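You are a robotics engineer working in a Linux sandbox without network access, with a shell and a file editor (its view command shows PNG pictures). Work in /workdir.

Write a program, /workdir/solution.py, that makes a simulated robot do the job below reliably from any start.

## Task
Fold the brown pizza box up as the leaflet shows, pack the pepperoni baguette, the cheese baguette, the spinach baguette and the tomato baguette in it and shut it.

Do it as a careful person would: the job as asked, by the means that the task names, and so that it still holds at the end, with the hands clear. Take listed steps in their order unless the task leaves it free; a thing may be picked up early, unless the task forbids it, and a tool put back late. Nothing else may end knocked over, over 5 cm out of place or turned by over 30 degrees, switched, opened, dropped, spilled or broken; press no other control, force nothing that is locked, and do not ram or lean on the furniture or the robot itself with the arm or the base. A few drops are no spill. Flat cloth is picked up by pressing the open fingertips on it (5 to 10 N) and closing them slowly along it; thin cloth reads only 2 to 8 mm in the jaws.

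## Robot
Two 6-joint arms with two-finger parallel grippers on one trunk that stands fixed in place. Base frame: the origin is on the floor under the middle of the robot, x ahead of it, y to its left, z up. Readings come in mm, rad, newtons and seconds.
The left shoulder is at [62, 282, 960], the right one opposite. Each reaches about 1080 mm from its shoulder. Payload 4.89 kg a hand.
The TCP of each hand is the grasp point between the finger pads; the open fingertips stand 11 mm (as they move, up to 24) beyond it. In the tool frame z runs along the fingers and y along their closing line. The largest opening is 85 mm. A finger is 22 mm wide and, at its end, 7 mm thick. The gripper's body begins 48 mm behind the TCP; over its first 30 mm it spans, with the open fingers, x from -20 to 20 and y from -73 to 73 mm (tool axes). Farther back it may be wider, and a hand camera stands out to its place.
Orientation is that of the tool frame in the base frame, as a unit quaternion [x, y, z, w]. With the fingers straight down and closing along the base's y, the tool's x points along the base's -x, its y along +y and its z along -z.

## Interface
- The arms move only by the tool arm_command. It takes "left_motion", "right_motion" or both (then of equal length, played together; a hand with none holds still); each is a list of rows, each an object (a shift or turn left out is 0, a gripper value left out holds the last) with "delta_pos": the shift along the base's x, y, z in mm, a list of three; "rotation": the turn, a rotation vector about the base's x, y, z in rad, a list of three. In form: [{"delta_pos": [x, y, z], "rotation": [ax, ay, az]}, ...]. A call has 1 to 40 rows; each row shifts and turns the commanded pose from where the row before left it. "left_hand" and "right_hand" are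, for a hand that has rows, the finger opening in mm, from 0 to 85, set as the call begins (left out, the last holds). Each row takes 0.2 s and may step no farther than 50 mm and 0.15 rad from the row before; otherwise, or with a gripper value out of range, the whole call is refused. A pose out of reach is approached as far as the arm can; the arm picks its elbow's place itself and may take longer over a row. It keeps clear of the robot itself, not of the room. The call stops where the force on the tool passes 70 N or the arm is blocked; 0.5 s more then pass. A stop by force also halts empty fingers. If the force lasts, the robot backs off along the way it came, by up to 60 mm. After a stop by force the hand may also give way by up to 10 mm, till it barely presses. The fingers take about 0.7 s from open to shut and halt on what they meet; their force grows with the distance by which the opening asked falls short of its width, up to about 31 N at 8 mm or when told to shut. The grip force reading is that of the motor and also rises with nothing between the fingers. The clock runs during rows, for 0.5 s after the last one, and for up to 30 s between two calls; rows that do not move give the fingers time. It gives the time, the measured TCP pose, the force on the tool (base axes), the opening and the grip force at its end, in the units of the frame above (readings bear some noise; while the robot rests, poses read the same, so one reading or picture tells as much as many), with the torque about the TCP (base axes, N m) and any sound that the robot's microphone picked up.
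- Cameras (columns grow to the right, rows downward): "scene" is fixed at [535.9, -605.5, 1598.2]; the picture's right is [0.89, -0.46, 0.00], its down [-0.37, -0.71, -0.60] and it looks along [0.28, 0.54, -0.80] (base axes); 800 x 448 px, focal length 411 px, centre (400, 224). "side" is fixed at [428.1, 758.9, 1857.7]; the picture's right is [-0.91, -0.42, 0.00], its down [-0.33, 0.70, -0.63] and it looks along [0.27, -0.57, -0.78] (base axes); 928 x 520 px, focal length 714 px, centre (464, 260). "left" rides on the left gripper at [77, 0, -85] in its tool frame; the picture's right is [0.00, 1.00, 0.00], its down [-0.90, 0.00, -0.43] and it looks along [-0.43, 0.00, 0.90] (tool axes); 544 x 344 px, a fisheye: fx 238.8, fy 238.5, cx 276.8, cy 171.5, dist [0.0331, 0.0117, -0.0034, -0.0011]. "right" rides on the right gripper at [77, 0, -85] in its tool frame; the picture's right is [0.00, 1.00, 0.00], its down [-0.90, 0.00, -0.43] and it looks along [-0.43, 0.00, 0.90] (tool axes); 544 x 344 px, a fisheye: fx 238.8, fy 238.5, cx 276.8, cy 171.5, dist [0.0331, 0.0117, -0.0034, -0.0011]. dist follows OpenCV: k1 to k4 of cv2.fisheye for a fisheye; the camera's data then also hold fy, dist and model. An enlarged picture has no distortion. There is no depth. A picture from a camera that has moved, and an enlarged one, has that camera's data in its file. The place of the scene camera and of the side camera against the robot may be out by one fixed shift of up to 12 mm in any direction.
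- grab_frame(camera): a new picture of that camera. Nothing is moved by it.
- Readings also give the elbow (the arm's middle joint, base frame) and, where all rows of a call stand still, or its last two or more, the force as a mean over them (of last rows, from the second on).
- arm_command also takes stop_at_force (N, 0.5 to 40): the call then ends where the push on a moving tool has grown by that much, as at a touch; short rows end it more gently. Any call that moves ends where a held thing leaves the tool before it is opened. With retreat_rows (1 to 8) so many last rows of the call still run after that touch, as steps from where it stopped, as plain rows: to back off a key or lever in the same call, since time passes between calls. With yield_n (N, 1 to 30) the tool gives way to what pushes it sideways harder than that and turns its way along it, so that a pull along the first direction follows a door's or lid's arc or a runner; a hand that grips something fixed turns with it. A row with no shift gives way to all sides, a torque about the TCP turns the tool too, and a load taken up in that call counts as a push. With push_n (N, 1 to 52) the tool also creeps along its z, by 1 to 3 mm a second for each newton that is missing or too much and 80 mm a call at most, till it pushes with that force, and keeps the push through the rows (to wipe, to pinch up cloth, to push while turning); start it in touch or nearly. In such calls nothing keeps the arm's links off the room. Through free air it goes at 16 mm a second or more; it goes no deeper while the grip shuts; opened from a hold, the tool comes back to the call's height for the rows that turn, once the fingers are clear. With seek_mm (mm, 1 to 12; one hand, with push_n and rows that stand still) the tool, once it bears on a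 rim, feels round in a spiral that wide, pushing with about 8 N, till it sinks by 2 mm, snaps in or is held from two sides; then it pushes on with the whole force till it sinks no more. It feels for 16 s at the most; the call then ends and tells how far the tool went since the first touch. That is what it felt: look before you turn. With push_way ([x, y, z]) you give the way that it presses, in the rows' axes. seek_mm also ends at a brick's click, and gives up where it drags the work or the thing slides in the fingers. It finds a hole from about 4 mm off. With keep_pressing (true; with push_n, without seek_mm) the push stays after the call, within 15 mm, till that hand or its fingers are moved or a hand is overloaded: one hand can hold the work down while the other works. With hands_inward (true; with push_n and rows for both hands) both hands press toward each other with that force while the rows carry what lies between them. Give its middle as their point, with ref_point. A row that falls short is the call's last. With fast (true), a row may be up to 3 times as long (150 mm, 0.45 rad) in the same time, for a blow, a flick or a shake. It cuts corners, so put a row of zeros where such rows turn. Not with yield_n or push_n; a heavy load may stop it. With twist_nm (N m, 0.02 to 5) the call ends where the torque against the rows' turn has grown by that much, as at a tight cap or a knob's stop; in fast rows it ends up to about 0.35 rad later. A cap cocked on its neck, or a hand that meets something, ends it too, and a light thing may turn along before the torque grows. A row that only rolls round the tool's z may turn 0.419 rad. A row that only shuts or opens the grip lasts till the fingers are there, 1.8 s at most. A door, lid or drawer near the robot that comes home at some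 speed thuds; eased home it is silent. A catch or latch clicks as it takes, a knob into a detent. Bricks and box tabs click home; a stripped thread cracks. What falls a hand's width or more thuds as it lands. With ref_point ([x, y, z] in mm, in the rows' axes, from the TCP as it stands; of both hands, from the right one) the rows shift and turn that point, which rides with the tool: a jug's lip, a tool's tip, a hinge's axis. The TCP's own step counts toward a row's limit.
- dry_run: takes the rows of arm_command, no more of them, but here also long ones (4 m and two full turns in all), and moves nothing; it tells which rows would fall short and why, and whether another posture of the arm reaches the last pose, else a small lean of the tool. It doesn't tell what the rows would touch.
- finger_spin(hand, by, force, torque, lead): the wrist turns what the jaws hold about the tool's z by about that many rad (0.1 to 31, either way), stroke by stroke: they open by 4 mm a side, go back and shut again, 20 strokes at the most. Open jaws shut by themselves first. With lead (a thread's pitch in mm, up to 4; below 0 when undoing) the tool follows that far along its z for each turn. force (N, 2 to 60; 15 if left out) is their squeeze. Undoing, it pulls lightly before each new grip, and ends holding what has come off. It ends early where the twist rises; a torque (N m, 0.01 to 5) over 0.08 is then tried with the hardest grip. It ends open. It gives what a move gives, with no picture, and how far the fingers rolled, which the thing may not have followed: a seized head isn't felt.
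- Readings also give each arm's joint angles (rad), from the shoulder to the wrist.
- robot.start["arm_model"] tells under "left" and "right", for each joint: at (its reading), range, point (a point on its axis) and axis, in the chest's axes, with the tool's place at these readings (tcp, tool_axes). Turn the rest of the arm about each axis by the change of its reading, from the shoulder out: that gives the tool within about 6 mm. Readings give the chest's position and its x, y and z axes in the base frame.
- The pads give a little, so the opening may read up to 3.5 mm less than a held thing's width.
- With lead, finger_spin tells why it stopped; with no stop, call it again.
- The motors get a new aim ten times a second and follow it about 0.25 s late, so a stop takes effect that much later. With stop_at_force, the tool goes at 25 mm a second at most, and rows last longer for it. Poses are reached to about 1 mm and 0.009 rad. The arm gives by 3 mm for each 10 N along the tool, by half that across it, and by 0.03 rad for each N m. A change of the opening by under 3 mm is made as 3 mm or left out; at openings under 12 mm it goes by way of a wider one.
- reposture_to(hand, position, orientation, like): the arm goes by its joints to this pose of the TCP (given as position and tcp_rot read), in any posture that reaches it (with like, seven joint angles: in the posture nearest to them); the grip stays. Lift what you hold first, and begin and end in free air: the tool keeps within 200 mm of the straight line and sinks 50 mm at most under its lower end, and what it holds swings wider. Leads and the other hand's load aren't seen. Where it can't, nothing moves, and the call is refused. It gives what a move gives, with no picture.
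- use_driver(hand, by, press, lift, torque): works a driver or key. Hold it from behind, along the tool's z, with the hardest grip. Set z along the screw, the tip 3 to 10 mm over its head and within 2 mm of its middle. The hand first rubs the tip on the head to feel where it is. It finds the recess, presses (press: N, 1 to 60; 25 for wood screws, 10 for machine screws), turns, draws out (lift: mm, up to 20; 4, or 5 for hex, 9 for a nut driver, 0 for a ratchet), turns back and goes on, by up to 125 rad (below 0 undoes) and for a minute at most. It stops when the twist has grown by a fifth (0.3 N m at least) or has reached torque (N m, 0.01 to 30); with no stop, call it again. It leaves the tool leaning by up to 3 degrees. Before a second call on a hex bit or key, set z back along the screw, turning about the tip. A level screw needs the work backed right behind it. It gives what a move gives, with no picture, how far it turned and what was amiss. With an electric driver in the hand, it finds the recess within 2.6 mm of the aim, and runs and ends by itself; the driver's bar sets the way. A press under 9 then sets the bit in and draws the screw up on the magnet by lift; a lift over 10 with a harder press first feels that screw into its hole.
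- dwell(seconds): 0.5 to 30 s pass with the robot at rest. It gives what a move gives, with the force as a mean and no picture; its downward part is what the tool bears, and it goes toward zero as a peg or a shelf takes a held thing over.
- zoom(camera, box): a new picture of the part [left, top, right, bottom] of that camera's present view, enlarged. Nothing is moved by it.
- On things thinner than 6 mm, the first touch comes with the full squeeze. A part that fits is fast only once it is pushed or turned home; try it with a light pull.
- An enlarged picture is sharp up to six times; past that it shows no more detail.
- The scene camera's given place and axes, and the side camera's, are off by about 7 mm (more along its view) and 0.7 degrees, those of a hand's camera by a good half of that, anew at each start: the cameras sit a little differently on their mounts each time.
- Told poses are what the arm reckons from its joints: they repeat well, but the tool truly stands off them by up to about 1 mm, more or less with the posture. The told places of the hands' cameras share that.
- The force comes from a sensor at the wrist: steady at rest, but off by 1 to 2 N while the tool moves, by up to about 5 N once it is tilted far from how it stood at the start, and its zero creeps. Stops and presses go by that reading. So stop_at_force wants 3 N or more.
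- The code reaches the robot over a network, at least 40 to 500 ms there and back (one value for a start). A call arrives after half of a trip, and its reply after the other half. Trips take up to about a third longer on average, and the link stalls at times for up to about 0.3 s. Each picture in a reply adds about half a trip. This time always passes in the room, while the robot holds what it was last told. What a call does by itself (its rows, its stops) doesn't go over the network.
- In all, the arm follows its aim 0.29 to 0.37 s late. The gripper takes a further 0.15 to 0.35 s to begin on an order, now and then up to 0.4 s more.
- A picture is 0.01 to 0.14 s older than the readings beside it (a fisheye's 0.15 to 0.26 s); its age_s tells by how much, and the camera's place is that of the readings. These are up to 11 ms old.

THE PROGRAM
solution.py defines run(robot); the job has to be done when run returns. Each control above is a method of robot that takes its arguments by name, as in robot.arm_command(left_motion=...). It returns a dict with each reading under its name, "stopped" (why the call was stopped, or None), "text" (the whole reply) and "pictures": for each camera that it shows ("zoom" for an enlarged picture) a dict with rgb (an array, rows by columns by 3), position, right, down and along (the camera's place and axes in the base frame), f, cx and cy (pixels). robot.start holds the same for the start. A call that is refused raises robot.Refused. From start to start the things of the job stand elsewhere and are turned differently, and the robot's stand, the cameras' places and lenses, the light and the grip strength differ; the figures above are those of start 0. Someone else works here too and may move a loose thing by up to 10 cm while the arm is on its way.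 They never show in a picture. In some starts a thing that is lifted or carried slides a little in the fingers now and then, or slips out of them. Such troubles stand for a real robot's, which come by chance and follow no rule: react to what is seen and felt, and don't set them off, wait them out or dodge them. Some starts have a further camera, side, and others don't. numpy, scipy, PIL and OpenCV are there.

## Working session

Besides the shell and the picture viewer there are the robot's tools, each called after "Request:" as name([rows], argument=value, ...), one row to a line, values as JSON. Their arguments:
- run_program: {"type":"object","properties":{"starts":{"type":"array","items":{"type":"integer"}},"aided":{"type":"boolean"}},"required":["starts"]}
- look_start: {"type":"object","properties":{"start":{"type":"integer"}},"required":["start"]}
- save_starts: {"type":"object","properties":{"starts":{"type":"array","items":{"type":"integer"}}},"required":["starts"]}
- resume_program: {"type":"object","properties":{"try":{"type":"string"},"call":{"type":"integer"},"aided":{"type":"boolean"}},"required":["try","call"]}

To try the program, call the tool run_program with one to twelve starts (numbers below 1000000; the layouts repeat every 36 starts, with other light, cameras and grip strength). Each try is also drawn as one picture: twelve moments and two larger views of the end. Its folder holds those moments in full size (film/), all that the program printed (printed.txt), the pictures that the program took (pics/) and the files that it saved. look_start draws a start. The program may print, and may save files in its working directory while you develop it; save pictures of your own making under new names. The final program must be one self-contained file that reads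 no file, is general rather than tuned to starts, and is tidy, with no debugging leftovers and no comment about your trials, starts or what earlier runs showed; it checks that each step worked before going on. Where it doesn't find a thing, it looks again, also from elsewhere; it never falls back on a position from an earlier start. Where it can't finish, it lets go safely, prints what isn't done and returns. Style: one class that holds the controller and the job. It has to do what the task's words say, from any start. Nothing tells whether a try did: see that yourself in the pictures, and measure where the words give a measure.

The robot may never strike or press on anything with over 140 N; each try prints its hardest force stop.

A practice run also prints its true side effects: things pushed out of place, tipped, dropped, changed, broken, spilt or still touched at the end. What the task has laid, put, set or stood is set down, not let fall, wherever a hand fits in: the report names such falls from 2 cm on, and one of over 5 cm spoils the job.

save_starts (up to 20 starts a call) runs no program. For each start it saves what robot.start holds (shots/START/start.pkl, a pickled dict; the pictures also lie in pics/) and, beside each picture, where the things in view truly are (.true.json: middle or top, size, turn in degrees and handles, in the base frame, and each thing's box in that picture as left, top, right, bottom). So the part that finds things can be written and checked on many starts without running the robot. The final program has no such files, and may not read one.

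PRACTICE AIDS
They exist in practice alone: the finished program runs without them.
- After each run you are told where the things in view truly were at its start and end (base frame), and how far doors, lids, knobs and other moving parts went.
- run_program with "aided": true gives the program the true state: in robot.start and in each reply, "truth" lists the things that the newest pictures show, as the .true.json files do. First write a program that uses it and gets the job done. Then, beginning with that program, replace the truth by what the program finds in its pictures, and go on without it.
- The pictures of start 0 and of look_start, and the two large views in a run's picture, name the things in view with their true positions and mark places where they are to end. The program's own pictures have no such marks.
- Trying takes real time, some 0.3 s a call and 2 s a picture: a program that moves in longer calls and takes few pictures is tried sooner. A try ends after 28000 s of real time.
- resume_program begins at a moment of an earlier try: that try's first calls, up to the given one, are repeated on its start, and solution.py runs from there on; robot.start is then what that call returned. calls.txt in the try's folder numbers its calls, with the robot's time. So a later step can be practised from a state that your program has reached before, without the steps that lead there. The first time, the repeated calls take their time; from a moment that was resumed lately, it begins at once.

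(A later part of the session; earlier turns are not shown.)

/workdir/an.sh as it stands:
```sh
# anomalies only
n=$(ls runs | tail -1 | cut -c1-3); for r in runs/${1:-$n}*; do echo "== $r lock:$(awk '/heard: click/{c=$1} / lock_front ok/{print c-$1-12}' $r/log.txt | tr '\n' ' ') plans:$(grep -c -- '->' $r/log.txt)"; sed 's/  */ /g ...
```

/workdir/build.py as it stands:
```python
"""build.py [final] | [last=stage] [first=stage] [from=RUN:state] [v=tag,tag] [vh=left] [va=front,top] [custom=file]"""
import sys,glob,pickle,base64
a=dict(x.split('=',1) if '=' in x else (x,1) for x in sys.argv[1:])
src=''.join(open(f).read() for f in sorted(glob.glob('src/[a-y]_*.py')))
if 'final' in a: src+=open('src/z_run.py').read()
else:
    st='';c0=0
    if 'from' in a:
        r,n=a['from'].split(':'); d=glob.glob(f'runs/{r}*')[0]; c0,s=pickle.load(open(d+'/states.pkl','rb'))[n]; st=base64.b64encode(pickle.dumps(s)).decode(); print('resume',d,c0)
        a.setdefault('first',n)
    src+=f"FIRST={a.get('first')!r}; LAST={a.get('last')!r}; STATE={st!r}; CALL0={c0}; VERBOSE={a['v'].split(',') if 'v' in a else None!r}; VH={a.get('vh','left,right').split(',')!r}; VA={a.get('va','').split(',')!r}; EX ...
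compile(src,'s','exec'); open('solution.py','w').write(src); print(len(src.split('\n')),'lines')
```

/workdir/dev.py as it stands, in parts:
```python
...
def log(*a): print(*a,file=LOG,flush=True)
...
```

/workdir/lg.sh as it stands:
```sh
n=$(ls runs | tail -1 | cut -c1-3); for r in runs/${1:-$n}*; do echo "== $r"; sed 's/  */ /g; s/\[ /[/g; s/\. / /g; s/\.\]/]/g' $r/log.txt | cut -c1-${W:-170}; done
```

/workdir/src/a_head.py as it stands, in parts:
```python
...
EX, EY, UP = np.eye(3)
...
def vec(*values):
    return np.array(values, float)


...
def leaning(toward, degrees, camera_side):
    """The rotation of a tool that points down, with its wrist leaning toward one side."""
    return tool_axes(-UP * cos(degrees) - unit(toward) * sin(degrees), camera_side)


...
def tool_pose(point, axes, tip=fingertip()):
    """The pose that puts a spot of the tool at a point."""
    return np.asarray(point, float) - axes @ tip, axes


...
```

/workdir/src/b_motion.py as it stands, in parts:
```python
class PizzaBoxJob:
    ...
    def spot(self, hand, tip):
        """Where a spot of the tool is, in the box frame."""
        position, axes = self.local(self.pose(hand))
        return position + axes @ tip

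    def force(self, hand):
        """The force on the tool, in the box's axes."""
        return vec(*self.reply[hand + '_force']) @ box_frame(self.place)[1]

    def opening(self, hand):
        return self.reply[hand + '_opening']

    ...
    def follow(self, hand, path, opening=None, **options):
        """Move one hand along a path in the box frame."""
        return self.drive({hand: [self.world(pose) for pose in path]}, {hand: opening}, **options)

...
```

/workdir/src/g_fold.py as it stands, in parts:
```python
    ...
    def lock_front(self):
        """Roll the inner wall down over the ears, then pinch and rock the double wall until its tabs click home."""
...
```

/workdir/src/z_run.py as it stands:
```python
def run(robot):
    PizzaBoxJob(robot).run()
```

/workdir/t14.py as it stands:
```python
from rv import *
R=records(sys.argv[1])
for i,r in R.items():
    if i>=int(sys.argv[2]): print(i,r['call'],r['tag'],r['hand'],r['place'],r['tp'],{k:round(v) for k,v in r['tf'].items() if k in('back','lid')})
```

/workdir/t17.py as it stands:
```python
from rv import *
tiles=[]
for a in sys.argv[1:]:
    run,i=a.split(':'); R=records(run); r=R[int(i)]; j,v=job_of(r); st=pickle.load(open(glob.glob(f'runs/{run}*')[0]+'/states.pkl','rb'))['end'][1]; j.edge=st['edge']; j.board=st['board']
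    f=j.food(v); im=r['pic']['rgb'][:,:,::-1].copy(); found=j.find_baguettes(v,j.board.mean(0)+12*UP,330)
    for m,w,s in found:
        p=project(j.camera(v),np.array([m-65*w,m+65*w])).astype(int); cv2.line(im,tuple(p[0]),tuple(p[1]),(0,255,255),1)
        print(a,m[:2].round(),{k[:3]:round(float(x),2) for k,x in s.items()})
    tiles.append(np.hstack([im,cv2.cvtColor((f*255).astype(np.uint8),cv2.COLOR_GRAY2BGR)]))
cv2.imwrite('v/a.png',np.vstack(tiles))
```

Request:
run_program(starts=[27,2,7,9,16,22], aided=true)

```text
start 27: the program ran to its end; ended at 1198 s after 466 calls; force stops 0; side effects: none; picture: runs/072_start27/film.png
truly, at the start (base frame, mm): brown pizza box middle [818.0, -234.0, 741.0], turned -167.0 degrees; pepperoni baguette middle [643.0, 242.0, 757.0], turned -178.0 degrees; brown pizza box inside top [818.0, -236.0, 743.0], turned -167.0 degrees; cheese baguette middle [643.0, 162.0, 757.0], turned 177.0 degrees; spinach baguette middle [643.0, 82.0, 757.0], turned -179.0 degrees; tomato baguette middle [642.0, 2.0, 757.0], turned 179.0 degrees; baguette board middle [643.0, 122.0, 744.0], turned 180.0 degrees; brown pizza box right back ear middle [701.0, -376.0, 741.0], turned to 0.0 degrees (shut 90.0, open 0.0); brown pizza box right side middle [676.0, -266.0, 741.0], turned to 0.0 degrees (shut 90.0, open 0.0); brown pizza box right lid wing middle [736.0, -483.0, 741.0], turned to 0.0 degrees (shut 90.0, open 0.0); brown pizza box back wall middle [843.0, -345.0, 741.0], turned to -0.0 degrees (shut 90.0, open 0.0); brown pizza box right front ear middle [651.0, -157.0, 741.0], turned to -0.0 degrees (shut 90.0, open 0.0); brown pizza box lid middle [867.0, -450.0, 741.0], turned to -0.0 degrees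 (shut 90.0, open 0.0); brown pizza box front wall middle [793.0, -124.0, 741.0], turned to -0.0 degrees (shut 90.0, open 0.0); brown pizza box wall top middle [787.0, -95.0, 741.0], turned to -0.0 degrees (shut 90.0, open 0.0); brown pizza box inner wall middle [780.0, -66.0, 741.0], turned to -0.0 degrees (shut 90.0, open 0.0)
truly, at the end (base frame, mm): brown pizza box middle [729.0, -181.0, 741.0], turned -162.0 degrees; pepperoni baguette middle [650.0, -212.0, 752.0], turned -75.0 degrees; brown pizza box inside top [730.0, -182.0, 743.0], turned -162.0 degrees; cheese baguette middle [810.0, -156.0, 752.0], turned 108.0 degrees; spinach baguette middle [693.0, -194.0, 752.0], turned -74.0 degrees; tomato baguette middle [752.0, -177.0, 752.0], turned 109.0 degrees
truly, parts that move: brown pizza box right back ear turns from 90 (shut) to 0 (open) degrees: 0 at the start, -27.9 to 136.4 on the way, 89.6 at the end; brown pizza box right side turns from 90 (shut) to 0 (open) degrees: 0 at the start, 0 to 146.6 on the way, 89.3 at the end; brown pizza box right lid wing turns from 90 (shut) to 0 (open) degrees: 0 at the start, -0.2 to 152.5 on the way, 90.1 at the end; brown pizza box back wall turns from 90 (shut) to 0 (open) degrees: -0 at the start, -0.2 to 90.5 on the way, 87.6 at the end; brown pizza box right front ear turns from 90 (shut) to 0 (open) degrees: -0 at the start, -27.9 to 135.3 on the way, 89.6 at the end; brown pizza box lid turns from 90 (shut) to 0 (open) degrees: -0 at the start, -0 to 92.8 on the way, 92.8 at the end; brown pizza box front wall turns from 90 (shut) to 0 (open) degrees: -0 at the start, -0 to 90.5 on the way, 89.5 at the end; brown pizza box wall top turns from 90 (shut) to 0 (open) degrees: -0 at the start, -0 to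 98.6 on the way, 80.2 at the end
The box is folded, packed and shut.

start 2: the program ran to its end; ended at 1041 s after 422 calls; force stops 0; side effects: none; picture: runs/072_start2/film.png
truly, at the start (base frame, mm): brown pizza box middle [769.0, -273.0, 741.0], turned -144.0 degrees; pepperoni baguette middle [850.0, 180.0, 757.0], turned 118.0 degrees; brown pizza box inside top [770.0, -275.0, 743.0], turned -144.0 degrees; cheese baguette middle [779.0, 145.0, 757.0], turned 113.0 degrees; spinach baguette middle [707.0, 109.0, 757.0], turned 117.0 degrees; tomato baguette middle [635.0, 74.0, 757.0], turned 115.0 degrees; brown pizza box right side middle [652.0, -359.0, 741.0], turned to 0.0 degrees (shut 90.0, open 0.0); brown pizza box right front ear middle [585.0, -268.0, 741.0], turned to -0.0 degrees (shut 90.0, open 0.0); brown pizza box right back ear middle [718.0, -450.0, 741.0], turned to 0.0 degrees (shut 90.0, open 0.0); brown pizza box front wall middle [702.0, -182.0, 741.0], turned to -0.0 degrees (shut 90.0, open 0.0); brown pizza box wall top middle [684.0, -158.0, 741.0], turned to -0.0 degrees (shut 90.0, open 0.0); brown pizza box inner wall middle [667.0, -134.0, 741.0], turned to -0.0 degrees (shut 90.0, open 0.0); brown pizza box back wall middle [836.0, -365.0, 741.0], turned to -0.0 degrees (shut 90.0, open 0.0); brown pizza box right lid wing middle [793.0, -534.0, 741.0], turned to 0.0 degrees (shut 90.0, open 0.0); baguette board middle [743.0, 127.0, 744.0], turned 116.0 degrees; brown pizza box lid middle [900.0, -452.0, 741.0], turned to 0.0 degrees (shut 90.0, open 0.0)
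truly, at the end (base frame, mm): brown pizza box middle [642.0, -186.0, 741.0], turned 154.0 degrees; pepperoni baguette middle [563.0, -155.0, 752.0], turned 63.0 degrees; brown pizza box inside top [641.0, -188.0, 743.0], turned 154.0 degrees; cheese baguette middle [719.0, -225.0, 752.0], turned 64.0 degrees; spinach baguette middle [607.0, -170.0, 752.0], turned 63.0 degrees; tomato baguette middle [662.0, -199.0, 752.0], turned 64.0 degrees; brown pizza box back wall middle [603.0, -265.0, 768.0], turned to 87.6 degrees (shut 90.0, open 0.0)
truly, parts that move: brown pizza box right side turns from 90 (shut) to 0 (open) degrees: 0 at the start, 0 to 148.5 on the way, 89.3 at the end; brown pizza box right front ear turns from 90 (shut) to 0 (open) degrees: -0 at the start, -35.1 to 135.3 on the way, 89.6 at the end; brown pizza box right back ear turns from 90 (shut) to 0 (open) degrees: 0 at the start, -35 to 137 on the way, 89.6 at the end; brown pizza box front wall turns from 90 (shut) to 0 (open) degrees: -0 at the start, -0 to 90.3 on the way, 89.5 at the end; brown pizza box wall top turns from 90 (shut) to 0 (open) degrees: -0 at the start, -0 to 98.7 on the way, 80.8 at the end; brown pizza box inner wall turns from 90 (shut) to 0 (open) degrees: -0 at the start, -1.1 to 107 on the way, 98.3 at the end; brown pizza box back wall turns from 90 (shut) to 0 (open) degrees: -0 at the start, -0.1 to 90.5 on the way, 87.6 at the end; brown pizza box right lid wing turns from 90 (shut) to 0 (open) degrees: 0 at the start, -0.2 to 155.1 on the way, 91.7 at the end
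The box is folded, packed and shut.

start 7: the program ran to its end; ended at 1091 s after 426 calls; force stops 0; side effects: none; picture: runs/072_start7/film.png
truly, at the start (base frame, mm): brown pizza box middle [809.0, -248.0, 741.0], turned -152.0 degrees; pepperoni baguette middle [672.0, 199.0, 757.0], turned 137.0 degrees; brown pizza box inside top [810.0, -250.0, 743.0], turned -152.0 degrees; cheese baguette middle [615.0, 142.0, 757.0], turned 132.0 degrees; spinach baguette middle [559.0, 86.0, 757.0], turned 136.0 degrees; tomato baguette middle [502.0, 29.0, 757.0], turned 134.0 degrees; baguette board middle [587.0, 114.0, 744.0], turned 135.0 degrees; brown pizza box right side middle [680.0, -316.0, 741.0], turned to 0.0 degrees (shut 90.0, open 0.0); brown pizza box right front ear middle [628.0, -216.0, 741.0], turned to -0.0 degrees (shut 90.0, open 0.0); brown pizza box right back ear middle [732.0, -415.0, 741.0], turned to 0.0 degrees (shut 90.0, open 0.0); brown pizza box front wall middle [757.0, -148.0, 741.0], turned to -0.0 degrees (shut 90.0, open 0.0); brown pizza box back wall middle [862.0, -349.0, 741.0], turned to -0.0 degrees (shut 90.0, open 0.0); brown pizza box wall top middle [743.0, -121.0, 741.0], turned to -0.0 degrees (shut 90.0, open 0.0); brown pizza box inner wall middle [729.0, -95.0, 741.0], turned to -0.0 degrees (shut 90.0, open 0.0); brown pizza box right lid wing middle [793.0, -510.0, 741.0], turned to 0.0 degrees (shut 90.0, open 0.0); brown pizza box lid middle [912.0, -444.0, 741.0], turned to 0.0 degrees (shut 90.0, open 0.0)
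truly, at the end (base frame, mm): brown pizza box middle [657.0, -182.0, 741.0], turned 172.0 degrees; pepperoni baguette middle [572.0, -171.0, 752.0], turned 81.0 degrees; brown pizza box inside top [657.0, -183.0, 743.0], turned 172.0 degrees; cheese baguette middle [741.0, -194.0, 752.0], turned 83.0 degrees; spinach baguette middle [618.0, -177.0, 752.0], turned 82.0 degrees; tomato baguette middle [679.0, -185.0, 752.0], turned 82.0 degrees; brown pizza box right back ear middle [557.0, -252.0, 768.0], turned to 89.6 degrees (shut 90.0, open 0.0)
truly, parts that move: brown pizza box right side turns from 90 (shut) to 0 (open) degrees: 0 at the start, 0 to 145.5 on the way, 89.4 at the end; brown pizza box right front ear turns from 90 (shut) to 0 (open) degrees: -0 at the start, -25.8 to 133.8 on the way, 89.6 at the end; brown pizza box right back ear turns from 90 (shut) to 0 (open) degrees: 0 at the start, -25.8 to 137.8 on the way, 89.6 at the end; brown pizza box front wall turns from 90 (shut) to 0 (open) degrees: -0 at the start, -0 to 90.5 on the way, 89.5 at the end; brown pizza box back wall turns from 90 (shut) to 0 (open) degrees: -0 at the start, -0.2 to 90.5 on the way, 87.7 at the end; brown pizza box wall top turns from 90 (shut) to 0 (open) degrees: -0 at the start, -0 to 98.6 on the way, 81.4 at the end; brown pizza box inner wall turns from 90 (shut) to 0 (open) degrees: -0 at the start, -1.4 to 109.4 on the way, 97.8 at the end; brown pizza box right lid wing turns from 90 (shut) to 0 (open) degrees: 0 at the start, 0 to 152.9 on the way, 90.2 at the end
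The box is folded, packed and shut.

start 9: the program ran to its end; ended at 978 s after 350 calls; force stops 0; side effects: none; picture: runs/072_start9/film.png
truly, at the start (base frame, mm): brown pizza box middle [767.0, -220.0, 741.0], turned -146.0 degrees; pepperoni baguette middle [699.0, 182.0, 757.0], turned 128.0 degrees; brown pizza box inside top [768.0, -221.0, 743.0], turned -146.0 degrees; cheese baguette middle [634.0, 134.0, 757.0], turned 123.0 degrees; spinach baguette middle [570.0, 87.0, 757.0], turned 127.0 degrees; tomato baguette middle [505.0, 39.0, 757.0], turned 125.0 degrees; brown pizza box right side middle [647.0, -302.0, 741.0], turned to 0.0 degrees (shut 90.0, open 0.0); brown pizza box right front ear middle [584.0, -209.0, 741.0], turned to -0.0 degrees (shut 90.0, open 0.0); brown pizza box right back ear middle [710.0, -395.0, 741.0], turned to 0.0 degrees (shut 90.0, open 0.0); baguette board middle [602.0, 110.0, 744.0], turned 126.0 degrees; brown pizza box front wall middle [704.0, -126.0, 741.0], turned to -0.0 degrees (shut 90.0, open 0.0); brown pizza box back wall middle [831.0, -314.0, 741.0], turned to -0.0 degrees (shut 90.0, open 0.0); brown pizza box wall top middle [687.0, -102.0, 741.0], turned to -0.0 degrees (shut 90.0, open 0.0); brown pizza box inner wall middle [670.0, -77.0, 741.0], turned to -0.0 degrees (shut 90.0, open 0.0); brown pizza box right lid wing middle [782.0, -482.0, 741.0], turned to 0.0 degrees (shut 90.0, open 0.0); brown pizza box lid middle [892.0, -403.0, 741.0], turned to 0.0 degrees (shut 90.0, open 0.0)
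truly, at the end (base frame, mm): brown pizza box middle [642.0, -184.0, 741.0], turned 148.0 degrees; pepperoni baguette middle [699.0, 182.0, 757.0], turned 128.0 degrees; brown pizza box inside top [641.0, -186.0, 743.0], turned 148.0 degrees; cheese baguette middle [634.0, 134.0, 757.0], turned 123.0 degrees; spinach baguette middle [570.0, 87.0, 757.0], turned 127.0 degrees; tomato baguette middle [505.0, 39.0, 757.0], turned 125.0 degrees; brown pizza box lid flap middle [526.0, -373.0, 924.0], turned to 55.1 degrees (shut 90.0, open 0.0); brown pizza box wall top middle [685.0, -113.0, 795.0], turned to 80.1 degrees (shut 90.0, open 0.0); brown pizza box lid middle [548.0, -336.0, 839.0], turned to 13.5 degrees (shut 90.0, open 0.0); brown pizza box left lid wing middle [653.0, -384.0, 854.0], turned to 92.0 degrees (shut 90.0, open 0.0); brown pizza box right lid wing middle [459.0, -265.0, 854.0], turned to 92.3 degrees (shut 90.0, open 0.0); brown pizza box inner wall middle [683.0, -116.0, 770.0], turned to 99.0 degrees (shut 90.0, open 0.0); brown pizza box front wall middle [687.0, -110.0, 768.0], turned to 89.6 degrees (shut 90.0, open 0.0); brown pizza box left side middle [744.0, -247.0, 768.0], turned to 88.7 degrees (shut 90.0, open 0.0); brown pizza box right side middle [540.0, -122.0, 768.0], turned to 88.7 degrees (shut 90.0, open 0.0); brown pizza box left back ear middle [674.0, -305.0, 769.0], turned to 84.6 degrees (shut 90.0, open 0.0)
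truly, parts that move: brown pizza box right side turns from 90 (shut) to 0 (open) degrees: 0 at the start, 0 to 146 on the way, 88.7 at the end; brown pizza box right front ear turns from 90 (shut) to 0 (open) degrees: -0 at the start, -27.1 to 134.8 on the way, 89.6 at the end; brown pizza box right back ear turns from 90 (shut) to 0 (open) degrees: 0 at the start, -27.1 to 135.1 on the way, 84.6 at the end; brown pizza box front wall turns from 90 (shut) to 0 (open) degrees: -0 at the start, -0 to 90.7 on the way, 89.6 at the end; brown pizza box back wall turns from 90 (shut) to 0 (open) degrees: -0 at the start, -0.2 to 87.5 on the way, 38.5 at the end; brown pizza box wall top turns from 90 (shut) to 0 (open) degrees: -0 at the start, -0 to 98.8 on the way, 80.1 at the end; brown pizza box inner wall turns from 90 (shut) to 0 (open) degrees: -0 at the start, -1.2 to 109.4 on the way, 99 at the end; brown pizza box right lid wing turns from 90 (shut) to 0 (open) degrees: 0 at the start, 0 to 155.1 on the way, 92.3 at the end
Stopped: the pepperoni baguette was not found. Not done: packing the baguettes, shutting the box.

start 16: the program ran to its end; ended at 544 s after 265 calls; force stops 0; side effects: none; picture: runs/072_start16/film.png
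truly, at the start (base frame, mm): brown pizza box middle [782.0, -188.0, 741.0], turned -142.0 degrees; pepperoni baguette middle [568.0, 221.0, 757.0], turned 156.0 degrees; brown pizza box inside top [783.0, -189.0, 743.0], turned -142.0 degrees; cheese baguette middle [533.0, 149.0, 757.0], turned 151.0 degrees; spinach baguette middle [498.0, 77.0, 757.0], turned 155.0 degrees; tomato baguette middle [464.0, 5.0, 757.0], turned 153.0 degrees; brown pizza box right side middle [667.0, -277.0, 741.0], turned to 0.0 degrees (shut 90.0, open 0.0); baguette board middle [516.0, 113.0, 744.0], turned 154.0 degrees; brown pizza box right back ear middle [736.0, -366.0, 741.0], turned to 0.0 degrees (shut 90.0, open 0.0); brown pizza box right front ear middle [598.0, -188.0, 741.0], turned to -0.0 degrees (shut 90.0, open 0.0); brown pizza box back wall middle [852.0, -277.0, 741.0], turned to -0.0 degrees (shut 90.0, open 0.0); brown pizza box right lid wing middle [813.0, -448.0, 741.0], turned to 0.0 degrees (shut 90.0, open 0.0); brown pizza box front wall middle [713.0, -98.0, 741.0], turned to -0.0 degrees (shut 90.0, open 0.0); brown pizza box wall top middle [694.0, -75.0, 741.0], turned to -0.0 degrees (shut 90.0, open 0.0); brown pizza box inner wall middle [676.0, -52.0, 741.0], turned to -0.0 degrees (shut 90.0, open 0.0); brown pizza box lid middle [918.0, -363.0, 741.0], turned to 0.0 degrees (shut 90.0, open 0.0)
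truly, at the end (base frame, mm): brown pizza box middle [739.0, -189.0, 742.0], turned -155.0 degrees; pepperoni baguette middle [568.0, 221.0, 757.0], turned 156.0 degrees; brown pizza box inside top [739.0, -190.0, 743.0], turned -155.0 degrees; cheese baguette middle [533.0, 149.0, 757.0], turned 151.0 degrees; spinach baguette middle [498.0, 77.0, 757.0], turned 155.0 degrees; tomato baguette middle [464.0, 5.0, 757.0], turned 153.0 degrees; brown pizza box back wall middle [786.0, -292.0, 742.0], turned to 0.0 degrees (shut 90.0, open 0.0); brown pizza box left back ear middle [859.0, -232.0, 769.0], turned to 77.5 degrees (shut 90.0, open 0.0); brown pizza box right back ear middle [694.0, -307.0, 769.0], turned to 80.0 degrees (shut 90.0, open 0.0); brown pizza box wall top middle [703.0, -113.0, 795.0], turned to 76.7 degrees (shut 90.0, open 0.0); brown pizza box left side middle [847.0, -138.0, 768.0], turned to 88.6 degrees (shut 90.0, open 0.0); brown pizza box right side middle [630.0, -239.0, 768.0], turned to 88.6 degrees (shut 90.0, open 0.0); brown pizza box inner wall middle [705.0, -117.0, 770.0], turned to 102.3 degrees (shut 90.0, open 0.0); brown pizza box front wall middle [702.0, -110.0, 768.0], turned to 89.6 degrees (shut 90.0, open 0.0); brown pizza box right front ear middle [622.0, -151.0, 769.0], turned to 89.6 degrees (shut 90.0, open 0.0); brown pizza box left front ear middle [785.0, -75.0, 769.0], turned to 89.6 degrees (shut 90.0, open 0.0)
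truly, parts that move: brown pizza box right side turns from 90 (shut) to 0 (open) degrees: 0 at the start, 0 to 146.1 on the way, 88.6 at the end; brown pizza box right back ear turns from 90 (shut) to 0 (open) degrees: 0 at the start, -27.6 to 136.7 on the way, 80 at the end; brown pizza box right front ear turns from 90 (shut) to 0 (open) degrees: -0 at the start, -27.6 to 134.1 on the way, 89.6 at the end; brown pizza box back wall turns from 90 (shut) to 0 (open) degrees: -0 at the start, -0.4 to 1.3 on the way, 0 at the end; brown pizza box right lid wing turns from 90 (shut) to 0 (open) degrees: 0 at the start, 0 to 0 on the way, 0 at the end; brown pizza box front wall turns from 90 (shut) to 0 (open) degrees: -0 at the start, -0 to 90.4 on the way, 89.6 at the end; brown pizza box wall top turns from 90 (shut) to 0 (open) degrees: -0 at the start, -0 to 97.5 on the way, 76.7 at the end; brown pizza box inner wall turns from 90 (shut) to 0 (open) degrees: -0 at the start, -1.2 to 109.4 on the way, 102.3 at the end
Stopped: the inner wall is not locked. Not done: the front wall, the back wall, the lid's wings and flap, packing the baguettes, shutting the box.

start 22: the program ran to its end; ended at 1018 s after 437 calls; force stops 0; side effects: none; picture: runs/072_start22/film.png
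truly, at the start (base frame, mm): brown pizza box middle [733.0, -357.0, 741.0], turned 179.0 degrees; pepperoni baguette middle [986.0, 35.0, 757.0], turned 78.0 degrees; brown pizza box inside top [733.0, -359.0, 743.0], turned 179.0 degrees; cheese baguette middle [908.0, 55.0, 757.0], turned 73.0 degrees; spinach baguette middle [830.0, 74.0, 757.0], turned 77.0 degrees; tomato baguette middle [753.0, 93.0, 757.0], turned 75.0 degrees; brown pizza box right side middle [587.0, -354.0, 741.0], turned to 0.0 degrees (shut 90.0, open 0.0); brown pizza box right back ear middle [584.0, -466.0, 741.0], turned to 0.0 degrees (shut 90.0, open 0.0); brown pizza box right front ear middle [590.0, -241.0, 741.0], turned to -0.0 degrees (shut 90.0, open 0.0); brown pizza box right lid wing middle [592.0, -579.0, 741.0], turned to 0.0 degrees (shut 90.0, open 0.0); brown pizza box back wall middle [730.0, -471.0, 741.0], turned to -0.0 degrees (shut 90.0, open 0.0); brown pizza box front wall middle [735.0, -244.0, 741.0], turned to -0.0 degrees (shut 90.0, open 0.0); brown pizza box wall top middle [736.0, -214.0, 741.0], turned to -0.0 degrees (shut 90.0, open 0.0); brown pizza box inner wall middle [737.0, -185.0, 741.0], turned to -0.0 degrees (shut 90.0, open 0.0); brown pizza box lid middle [727.0, -579.0, 741.0], turned to 0.0 degrees (shut 90.0, open 0.0)
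truly, at the end (base frame, mm): brown pizza box middle [694.0, -120.0, 741.0], turned 156.0 degrees; pepperoni baguette middle [614.0, -91.0, 752.0], turned 65.0 degrees; brown pizza box inside top [693.0, -121.0, 743.0], turned 156.0 degrees; cheese baguette middle [770.0, -161.0, 752.0], turned 65.0 degrees; spinach baguette middle [659.0, -105.0, 752.0], turned 65.0 degrees; tomato baguette middle [715.0, -130.0, 752.0], turned 65.0 degrees
truly, parts that move: brown pizza box right side turns from 90 (shut) to 0 (open) degrees: 0 at the start, 0 to 145.5 on the way, 88.7 at the end; brown pizza box right back ear turns from 90 (shut) to 0 (open) degrees: 0 at the start, -25.7 to 133.9 on the way, 89.6 at the end; brown pizza box right front ear turns from 90 (shut) to 0 (open) degrees: -0 at the start, -25.7 to 134.9 on the way, 89.6 at the end; brown pizza box right lid wing turns from 90 (shut) to 0 (open) degrees: 0 at the start, 0 to 152 on the way, 90.3 at the end; brown pizza box back wall turns from 90 (shut) to 0 (open) degrees: -0 at the start, -0.1 to 90.5 on the way, 89.6 at the end; brown pizza box front wall turns from 90 (shut) to 0 (open) degrees: -0 at the start, -0 to 90.5 on the way, 89.6 at the end; brown pizza box wall top turns from 90 (shut) to 0 (open) degrees: -0 at the start, -0 to 97.6 on the way, 79.9 at the end; brown pizza box inner wall turns from 90 (shut) to 0 (open) degrees: -0 at the start, -1.4 to 109.2 on the way, 99.2 at the end
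The box is folded, packed and shut.
```

```bash
cd /workdir; sh an.sh
```

```text
== runs/072_start16 lock: plans:1
 137 lock_front FAIL s-=89 s+=89 e-+=90 e++=90 e--=80 e+-=78 front=90 top=78 inner=101
 179 lock_front FAIL s-=89 s+=89 e-+=90 e++=90 e--=80 e+-=78 front=90 top=77 inner=102
 220 lock_front FAIL s-=89 s+=89 e-+=90 e++=90 e--=80 e+-=78 front=90 top=76 inner=103
end 265 s-=89 s+=89 e-+=90 e++=90 e--=80 e+-=78 front=90 top=77 inner=102 
== runs/072_start2 lock:5  plans:7
 loc v63 pack_one sh=0.88 mv=4 err=[-3.6 -2.1 1.2]
 loc v82 lower_lid sh=0.92 mv=5 err=[-3.3 -3.9 -0 ]
end 422 s-=89 s+=89 e-+=90 e++=90 e--=90 e+-=90 front=90 top=81 inner=98 back=88 lid=93 flap=87 w-=92 w+=92 pep[-85 -7 12] -1 che[86 -1 12] 0 spi[-38 -1 12] -1 tom[24 -3 12] 0
== runs/072_start22 lock:30  plans:6
 loc v32 fold_ear sh=0.96 mv=2 err=[0.1 3.8 -0.6]
end 437 s-=89 s+=89 e-+=90 e++=90 e--=90 e+-=90 front=90 top=80 inner=99 back=90 lid=91 flap=89 w-=90 w+=91 pep[-85 -6 12] -0 che[86 -7 12] -0 spi[-38 -1 12] -0 tom[23 -1 12] -0
== runs/072_start27 lock:0  plans:9
 plan [791.7 -260.4 -0.6]->[741.7 -260.4 20.4] v=108 m=10 [] 0.6s
 plan [740.2 -260.7 20.5]->[740.2 -260.7 20.5] v=107 m=12 [] 0.5s
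 144 lock_front FAIL H s-=90 s+=89 e-+=90 e++=90 e--=80 e+-=77 front=90 top=79 inner=100
 plan [745.5 -217 -29.3]->[720.5 -167 19.7] v=159 m=-1 [0] 0.5s
 plan [724.2 -166.8 19.8]->[724.2 -166.8 19.8] v=162 m=-7 [-4] 0.6s
 loc v68 pack_one sh=0.97 mv=16 err=[0.3 -0.1 -0.6]
 401 pack_one left (row 4: joint 3 at its end (1 is at the shoulder); short by 10.0 mm and 0.0 rad) m [0, 25]
end 466 s-=89 s+=89 e-+=90 e++=90 e--=90 e+-=90 front=90 top=80 inner=99 back=88 lid=93 flap=87 w-=90 w+=92 pep[-85 -5 12] -3 che[85 -1 12] -0 spi[-38 -1 12] -2 tom[23 -3 12] 1
== runs/072_start7 lock:10  plans:6
 loc v82 lower_lid sh=0.90 mv=4 err=[-1.5 -3.5 -0.1]
end 426 s-=89 s+=89 e-+=90 e++=90 e--=90 e+-=90 front=90 top=81 inner=98 back=88 lid=93 flap=87 w-=90 w+=90 pep[-86 -1 12] -1 che[85 -0 12] 1 spi[-39 -0 12] -0 tom[22 0 12] -0
== runs/072_start9 lock:11  plans:7
end 350 s-=89 s+=89 e-+=90 e++=90 e--=85 e+-=85 front=90 top=80 inner=99 back=38 lid=14 flap=55 w-=92 w+=92 
```

```bash
cd /workdir
cat > c1.py <<'E'
j.tag='x'
j.lock_front()
E
python build.py from=072_start16:lock_front v=x vh=left va=inner,top,front custom=c1.py; grep -n "pack\|seek" runs/072_start9/log.txt | head; python t14.py 072_start9 58 | cut -c1-20 | tr '\n' ';'; python t17.py 072_start9:62 2>&1 | tail -3
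```

```text
resume runs/072_start16 137
1492 lines
58 315 fold_flap rig;59 321 pack left [ 7;60 328 pack left [ 6;61 330 pack_one left;62 332 pack_one left;63 334 pack_one left;64 336 pack_one left;65 338 pack_one left;66 340 pack_one left;67 342 pack_one left;68 344 pack_one left;69 346 pack_one left;  File "/workdir/t17.py", line 5, in <module>
    f=j.food(v); im=r['pic']['rgb'][:,:,::-1].copy(); found=j.find_baguettes(v,j.board.mean(0)+12*UP,330)
TypeError: PizzaBoxJob.food() missing 1 required positional argument: 'grid'
```

Request:
resume_program(try="072_start16", call=137, aided=true)

```text
start 16: the program ran to its end; ended at 395 s after 24 calls; force stops 0; side effects: snack box is still touched; picture: runs/073_start16/film.png
truly, at the start (base frame, mm): brown pizza box middle [782.0, -188.0, 741.0], turned -142.0 degrees; pepperoni baguette middle [568.0, 221.0, 757.0], turned 156.0 degrees; brown pizza box inside top [783.0, -189.0, 743.0], turned -142.0 degrees; cheese baguette middle [533.0, 149.0, 757.0], turned 151.0 degrees; spinach baguette middle [498.0, 77.0, 757.0], turned 155.0 degrees; tomato baguette middle [464.0, 5.0, 757.0], turned 153.0 degrees; brown pizza box right side middle [667.0, -277.0, 741.0], turned to 0.0 degrees (shut 90.0, open 0.0); baguette board middle [516.0, 113.0, 744.0], turned 154.0 degrees; brown pizza box right back ear middle [736.0, -366.0, 741.0], turned to 0.0 degrees (shut 90.0, open 0.0); brown pizza box right front ear middle [598.0, -188.0, 741.0], turned to -0.0 degrees (shut 90.0, open 0.0); brown pizza box back wall middle [852.0, -277.0, 741.0], turned to -0.0 degrees (shut 90.0, open 0.0); brown pizza box right lid wing middle [813.0, -448.0, 741.0], turned to 0.0 degrees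 (shut 90.0, open 0.0); brown pizza box front wall middle [713.0, -98.0, 741.0], turned to -0.0 degrees (shut 90.0, open 0.0); brown pizza box wall top middle [694.0, -75.0, 741.0], turned to -0.0 degrees (shut 90.0, open 0.0); brown pizza box inner wall middle [676.0, -52.0, 741.0], turned to -0.0 degrees (shut 90.0, open 0.0); brown pizza box lid middle [918.0, -363.0, 741.0], turned to 0.0 degrees (shut 90.0, open 0.0)
truly, at the end (base frame, mm): brown pizza box middle [737.0, -189.0, 741.0], turned -155.0 degrees; pepperoni baguette middle [568.0, 221.0, 757.0], turned 156.0 degrees; brown pizza box inside top [738.0, -191.0, 743.0], turned -155.0 degrees; cheese baguette middle [533.0, 149.0, 757.0], turned 151.0 degrees; spinach baguette middle [498.0, 77.0, 757.0], turned 155.0 degrees; tomato baguette middle [464.0, 5.0, 757.0], turned 153.0 degrees; brown pizza box back wall middle [785.0, -292.0, 742.0], turned to 0.0 degrees (shut 90.0, open 0.0); brown pizza box left back ear middle [857.0, -233.0, 768.0], turned to 77.5 degrees (shut 90.0, open 0.0); brown pizza box right back ear middle [692.0, -307.0, 768.0], turned to 80.1 degrees (shut 90.0, open 0.0); brown pizza box wall top middle [702.0, -114.0, 795.0], turned to 80.5 degrees (shut 90.0, open 0.0); brown pizza box inner wall middle [704.0, -117.0, 770.0], turned to 98.6 degrees (shut 90.0, open 0.0); brown pizza box front wall middle [701.0, -111.0, 768.0], turned to 89.5 degrees (shut 90.0, open 0.0); brown pizza box left side middle [845.0, -140.0, 768.0], turned to 89.8 degrees (shut 90.0, open 0.0); brown pizza box right side middle [629.0, -239.0, 768.0], turned to 89.9 degrees (shut 90.0, open 0.0); brown pizza box right front ear middle [621.0, -151.0, 768.0], turned to 89.6 degrees (shut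 90.0, open 0.0); brown pizza box left front ear middle [784.0, -76.0, 768.0], turned to 89.6 degrees (shut 90.0, open 0.0)
truly, parts that move: brown pizza box right side turns from 90 (shut) to 0 (open) degrees: 0 at the start, 0 to 146.1 on the way, 89.9 at the end; brown pizza box right back ear turns from 90 (shut) to 0 (open) degrees: 0 at the start, -27.6 to 136.7 on the way, 80.1 at the end; brown pizza box right front ear turns from 90 (shut) to 0 (open) degrees: -0 at the start, -27.6 to 134.1 on the way, 89.6 at the end; brown pizza box back wall turns from 90 (shut) to 0 (open) degrees: -0 at the start, -0.4 to -0 on the way, 0 at the end; brown pizza box right lid wing turns from 90 (shut) to 0 (open) degrees: 0 at the start, 0 to 0 on the way, 0 at the end; brown pizza box front wall turns from 90 (shut) to 0 (open) degrees: -0 at the start, -0 to 90.4 on the way, 89.5 at the end; brown pizza box wall top turns from 90 (shut) to 0 (open) degrees: -0 at the start, -0 to 97.5 on the way, 80.5 at the end; brown pizza box inner wall turns from 90 (shut) to 0 (open) degrees: -0 at the start, -1.2 to 109.8 on the way, 98.6 at the end
```

```bash
cd /workdir && W=200 sh lg.sh | sed -n '14,34p;41,50p' | sed 's/front=//; s/top=//; s/inner=//'
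```

```text
  13 l [0.3 80.6 14.9] F[0.5 4.8 1.5] o14.5 89 72 101 [74.1 6.8]
  14 l [0.2 80 15.1] F[1.8 -3.8 1.3] o15.1 89 70 102 [73.6 7.1]
  15 l [0.1 81 15 ] F[-0.1 2.4 1.5] o13.3 90 71 104 [75.4 6.7]
  16 l [0.1 83.2 15.5] F[0.1 1 4 ] o9.2 90 70 110 [80.3 6.5]
  17 l [0.1 81.6 15.5] F[3.9 -7.4 1.8] o12.1 90 69 108 [77.8 6.7]
  18 l [0.1 82.9 15 ] F[1.1 -4.1 1.1] o9.5 90 74 106 [80.3 6 ]
  19 l [0.1 82.8 15.1] F[-0.9 1.3 0.7] o9.2 90 76 104 [80.3 5.8]
  20 l [0 81.7 14.9] F[3.3 -10 -1.2] o12.1 90 74 105 [79.1 6.1]
  21 l [0 82.9 14.5] F[-0.8 -3.8 0.5] o9.5 90 80 100 [80.3 5.4]
 22 heard: click, click
  22 l [0.3 83 14.4] F[-1.1 2 1 ] o9.2 90 80 100 [80.3 5.3]
  23 l [0.6 82.9 15.6] F[0.5 -0.4 -0.6] o29.9 90 80 99 [79.1 5.4]
  24 l [0.1 82.9 127.2] F[0 0.5 -0.2] o29.9 90 80 99 [79.1 5.4]
end 161 s-=90 s+=90 e-+=90 e++=90 e--=80 e+-=78 90 80 99 
```

```bash
cd /workdir && cat > c1.py <<'E'
j.tag='x'; self=j
y=j.spot('left',vec(0,0,14))[1]; log(y,j.opening('left'),j.force('left'))
def lean(l,z=25):
    global y
    self.follow('left', [tool_pose((0, y, z), leaning(EY, l, -EX), vec(0, 0, 14))]); y = np.clip(y + np.clip((self.force('left')[1] + 4) / 8, -1, 1), 76, 88); log('       ',l,z,round(y,1))
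self.clicks=0
for l in (7,2,-2,7,2,-2): lean(l)
for l,z in ((0,23),(0,21),(-4,21),(-7,22),(0,25)):
    if not self.clicks: lean(l,z)
E
python build.py from=072_start16:lock_front v=x vh=left va=inner,top,front custom=c1.py; sed -i 's/f=j.food(v); im/im/; s/tiles.append(np.hstack.*/tiles.append(im)/; s/np.vstack(tiles)/np.hstack(tiles)/' t17.py; python t17.py 072_start9:61 072_start9:62 2>&1 | tail -8
```

```text
resume runs/072_start16 137
1492 lines
```

Request:
resume_program(try="072_start16", call=165, aided=true)

```text
start 16: the program ran to its end; ended at 411 s after 9 calls; force stops 0; side effects: snack box is still touched; snack box front is still touched; snack box inner is still touched; picture: runs/074_start16/film.png
truly, at the start (base frame, mm): brown pizza box middle [782.0, -188.0, 741.0], turned -142.0 degrees; pepperoni baguette middle [568.0, 221.0, 757.0], turned 156.0 degrees; brown pizza box inside top [783.0, -189.0, 743.0], turned -142.0 degrees; cheese baguette middle [533.0, 149.0, 757.0], turned 151.0 degrees; spinach baguette middle [498.0, 77.0, 757.0], turned 155.0 degrees; tomato baguette middle [464.0, 5.0, 757.0], turned 153.0 degrees; brown pizza box right side middle [667.0, -277.0, 741.0], turned to 0.0 degrees (shut 90.0, open 0.0); baguette board middle [516.0, 113.0, 744.0], turned 154.0 degrees; brown pizza box right back ear middle [736.0, -366.0, 741.0], turned to 0.0 degrees (shut 90.0, open 0.0); brown pizza box right front ear middle [598.0, -188.0, 741.0], turned to -0.0 degrees (shut 90.0, open 0.0); brown pizza box back wall middle [852.0, -277.0, 741.0], turned to -0.0 degrees (shut 90.0, open 0.0); brown pizza box right lid wing middle [813.0, -448.0, 741.0], turned to 0.0 degrees (shut 90.0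, open 0.0); brown pizza box front wall middle [713.0, -98.0, 741.0], turned to -0.0 degrees (shut 90.0, open 0.0); brown pizza box wall top middle [694.0, -75.0, 741.0], turned to -0.0 degrees (shut 90.0, open 0.0); brown pizza box inner wall middle [676.0, -52.0, 741.0], turned to -0.0 degrees (shut 90.0, open 0.0); brown pizza box lid middle [918.0, -363.0, 741.0], turned to 0.0 degrees (shut 90.0, open 0.0)
truly, at the end (base frame, mm): brown pizza box middle [737.0, -190.0, 742.0], turned -155.0 degrees; pepperoni baguette middle [568.0, 221.0, 757.0], turned 156.0 degrees; brown pizza box inside top [738.0, -191.0, 743.0], turned -155.0 degrees; cheese baguette middle [533.0, 149.0, 757.0], turned 151.0 degrees; spinach baguette middle [498.0, 77.0, 757.0], turned 155.0 degrees; tomato baguette middle [464.0, 5.0, 757.0], turned 153.0 degrees; brown pizza box inner wall middle [704.0, -117.0, 770.0], turned to 101.0 degrees (shut 90.0, open 0.0); brown pizza box front wall middle [701.0, -111.0, 768.0], turned to 90.5 degrees (shut 90.0, open 0.0); brown pizza box wall top middle [703.0, -115.0, 795.0], turned to 79.4 degrees (shut 90.0, open 0.0); brown pizza box back wall middle [785.0, -292.0, 741.0], turned to 0.0 degrees (shut 90.0, open 0.0); brown pizza box left front ear middle [784.0, -76.0, 768.0], turned to 90.0 degrees (shut 90.0, open 0.0); brown pizza box right front ear middle [621.0, -152.0, 768.0], turned to 90.0 degrees (shut 90.0, open 0.0); brown pizza box left back ear middle [857.0, -233.0, 768.0], turned to 77.5 degrees (shut 90.0, open 0.0); brown pizza box right back ear middle [692.0, -308.0, 768.0], turned to 80.1 degrees (shut 90.0, open 0.0); brown pizza box left side middle [845.0, -140.0, 768.0], turned to 89.6 degrees (shut 90.0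, open 0.0); brown pizza box right side middle [629.0, -240.0, 768.0], turned to 89.7 degrees (shut 90.0, open 0.0)
truly, parts that move: brown pizza box right side turns from 90 (shut) to 0 (open) degrees: 0 at the start, 0 to 90.1 on the way, 89.7 at the end; brown pizza box right back ear turns from 90 (shut) to 0 (open) degrees: 0 at the start, 0 to 80.1 on the way, 80.1 at the end; brown pizza box right front ear turns from 90 (shut) to 0 (open) degrees: -0 at the start, -0 to 96.5 on the way, 90 at the end; brown pizza box back wall turns from 90 (shut) to 0 (open) degrees: -0 at the start, -0 to 0.5 on the way, 0 at the end; brown pizza box right lid wing turns from 90 (shut) to 0 (open) degrees: 0 at the start, 0 to 0 on the way, 0 at the end; brown pizza box front wall turns from 90 (shut) to 0 (open) degrees: -0 at the start, -0 to 90.5 on the way, 90.5 at the end; brown pizza box wall top turns from 90 (shut) to 0 (open) degrees: -0 at the start, -0 to 97.5 on the way, 79.4 at the end; brown pizza box inner wall turns from 90 (shut) to 0 (open) degrees: -0 at the start, -0 to 109.4 on the way, 101 at the end
```

```bash
cd /workdir && W=200 sh lg.sh | sed 's/front=//; s/top=//; s/inner=//' | paste - - 
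```

```text
== runs/074_start16	82.70710706985751 9.2 [-1.3 2.6 -2.6]
  1 l [0.9 82 13.7] F[6 -7.6 -4.4] o11.2 90 76 104 [79.6 5.9]	 7 25 82.3
  2 l [0.9 82.9 13.8] F[3.6 -1.9 -4.4] o9.2 90 77 103 [80.3 5.7]	 2 25 82.5
  3 l [0.7 82.9 15.5] F[0.5 1.5 -1.8] o9.5 90 79 102 [80.2 5.5]	 -2 25 83.2
  4 l [0.8 82.1 14.2] F[4.7 -9.9 -4 ] o11.6 90 75 104 [79.2 6 ]	 7 25 82.5
  5 l [0.6 83 14.2] F[4.4 -2.1 -3.7] o9.2 90 77 104 [80.3 5.8]	 2 25 82.7
  6 l [0.5 83 14.9] F[1.3 1.9 -2.1] o9.5 90 78 102 [80.3 5.6]	 -2 25 83.5
  7 l [0.6 83 13.9] F[4.1 -1.3 0.3] o9.2 90 78 103 [80.3 5.6]	 0 23 83.8
  8 l [0.6 83 13.9] F[1.5 0.5 3.7] o9.2 90 78 103 [80.3 5.6]	 0 21 84.4
 9 heard: click, click	  9 l [0.8 83 14.2] F[1.1 2.8 2.4] o10.0 90 79 101 [80.2 5.4]
 -4 21 85.2	end 146 s-=90 s+=90 e-+=90 e++=90 e--=80 e+-=78 90 79 101 
```

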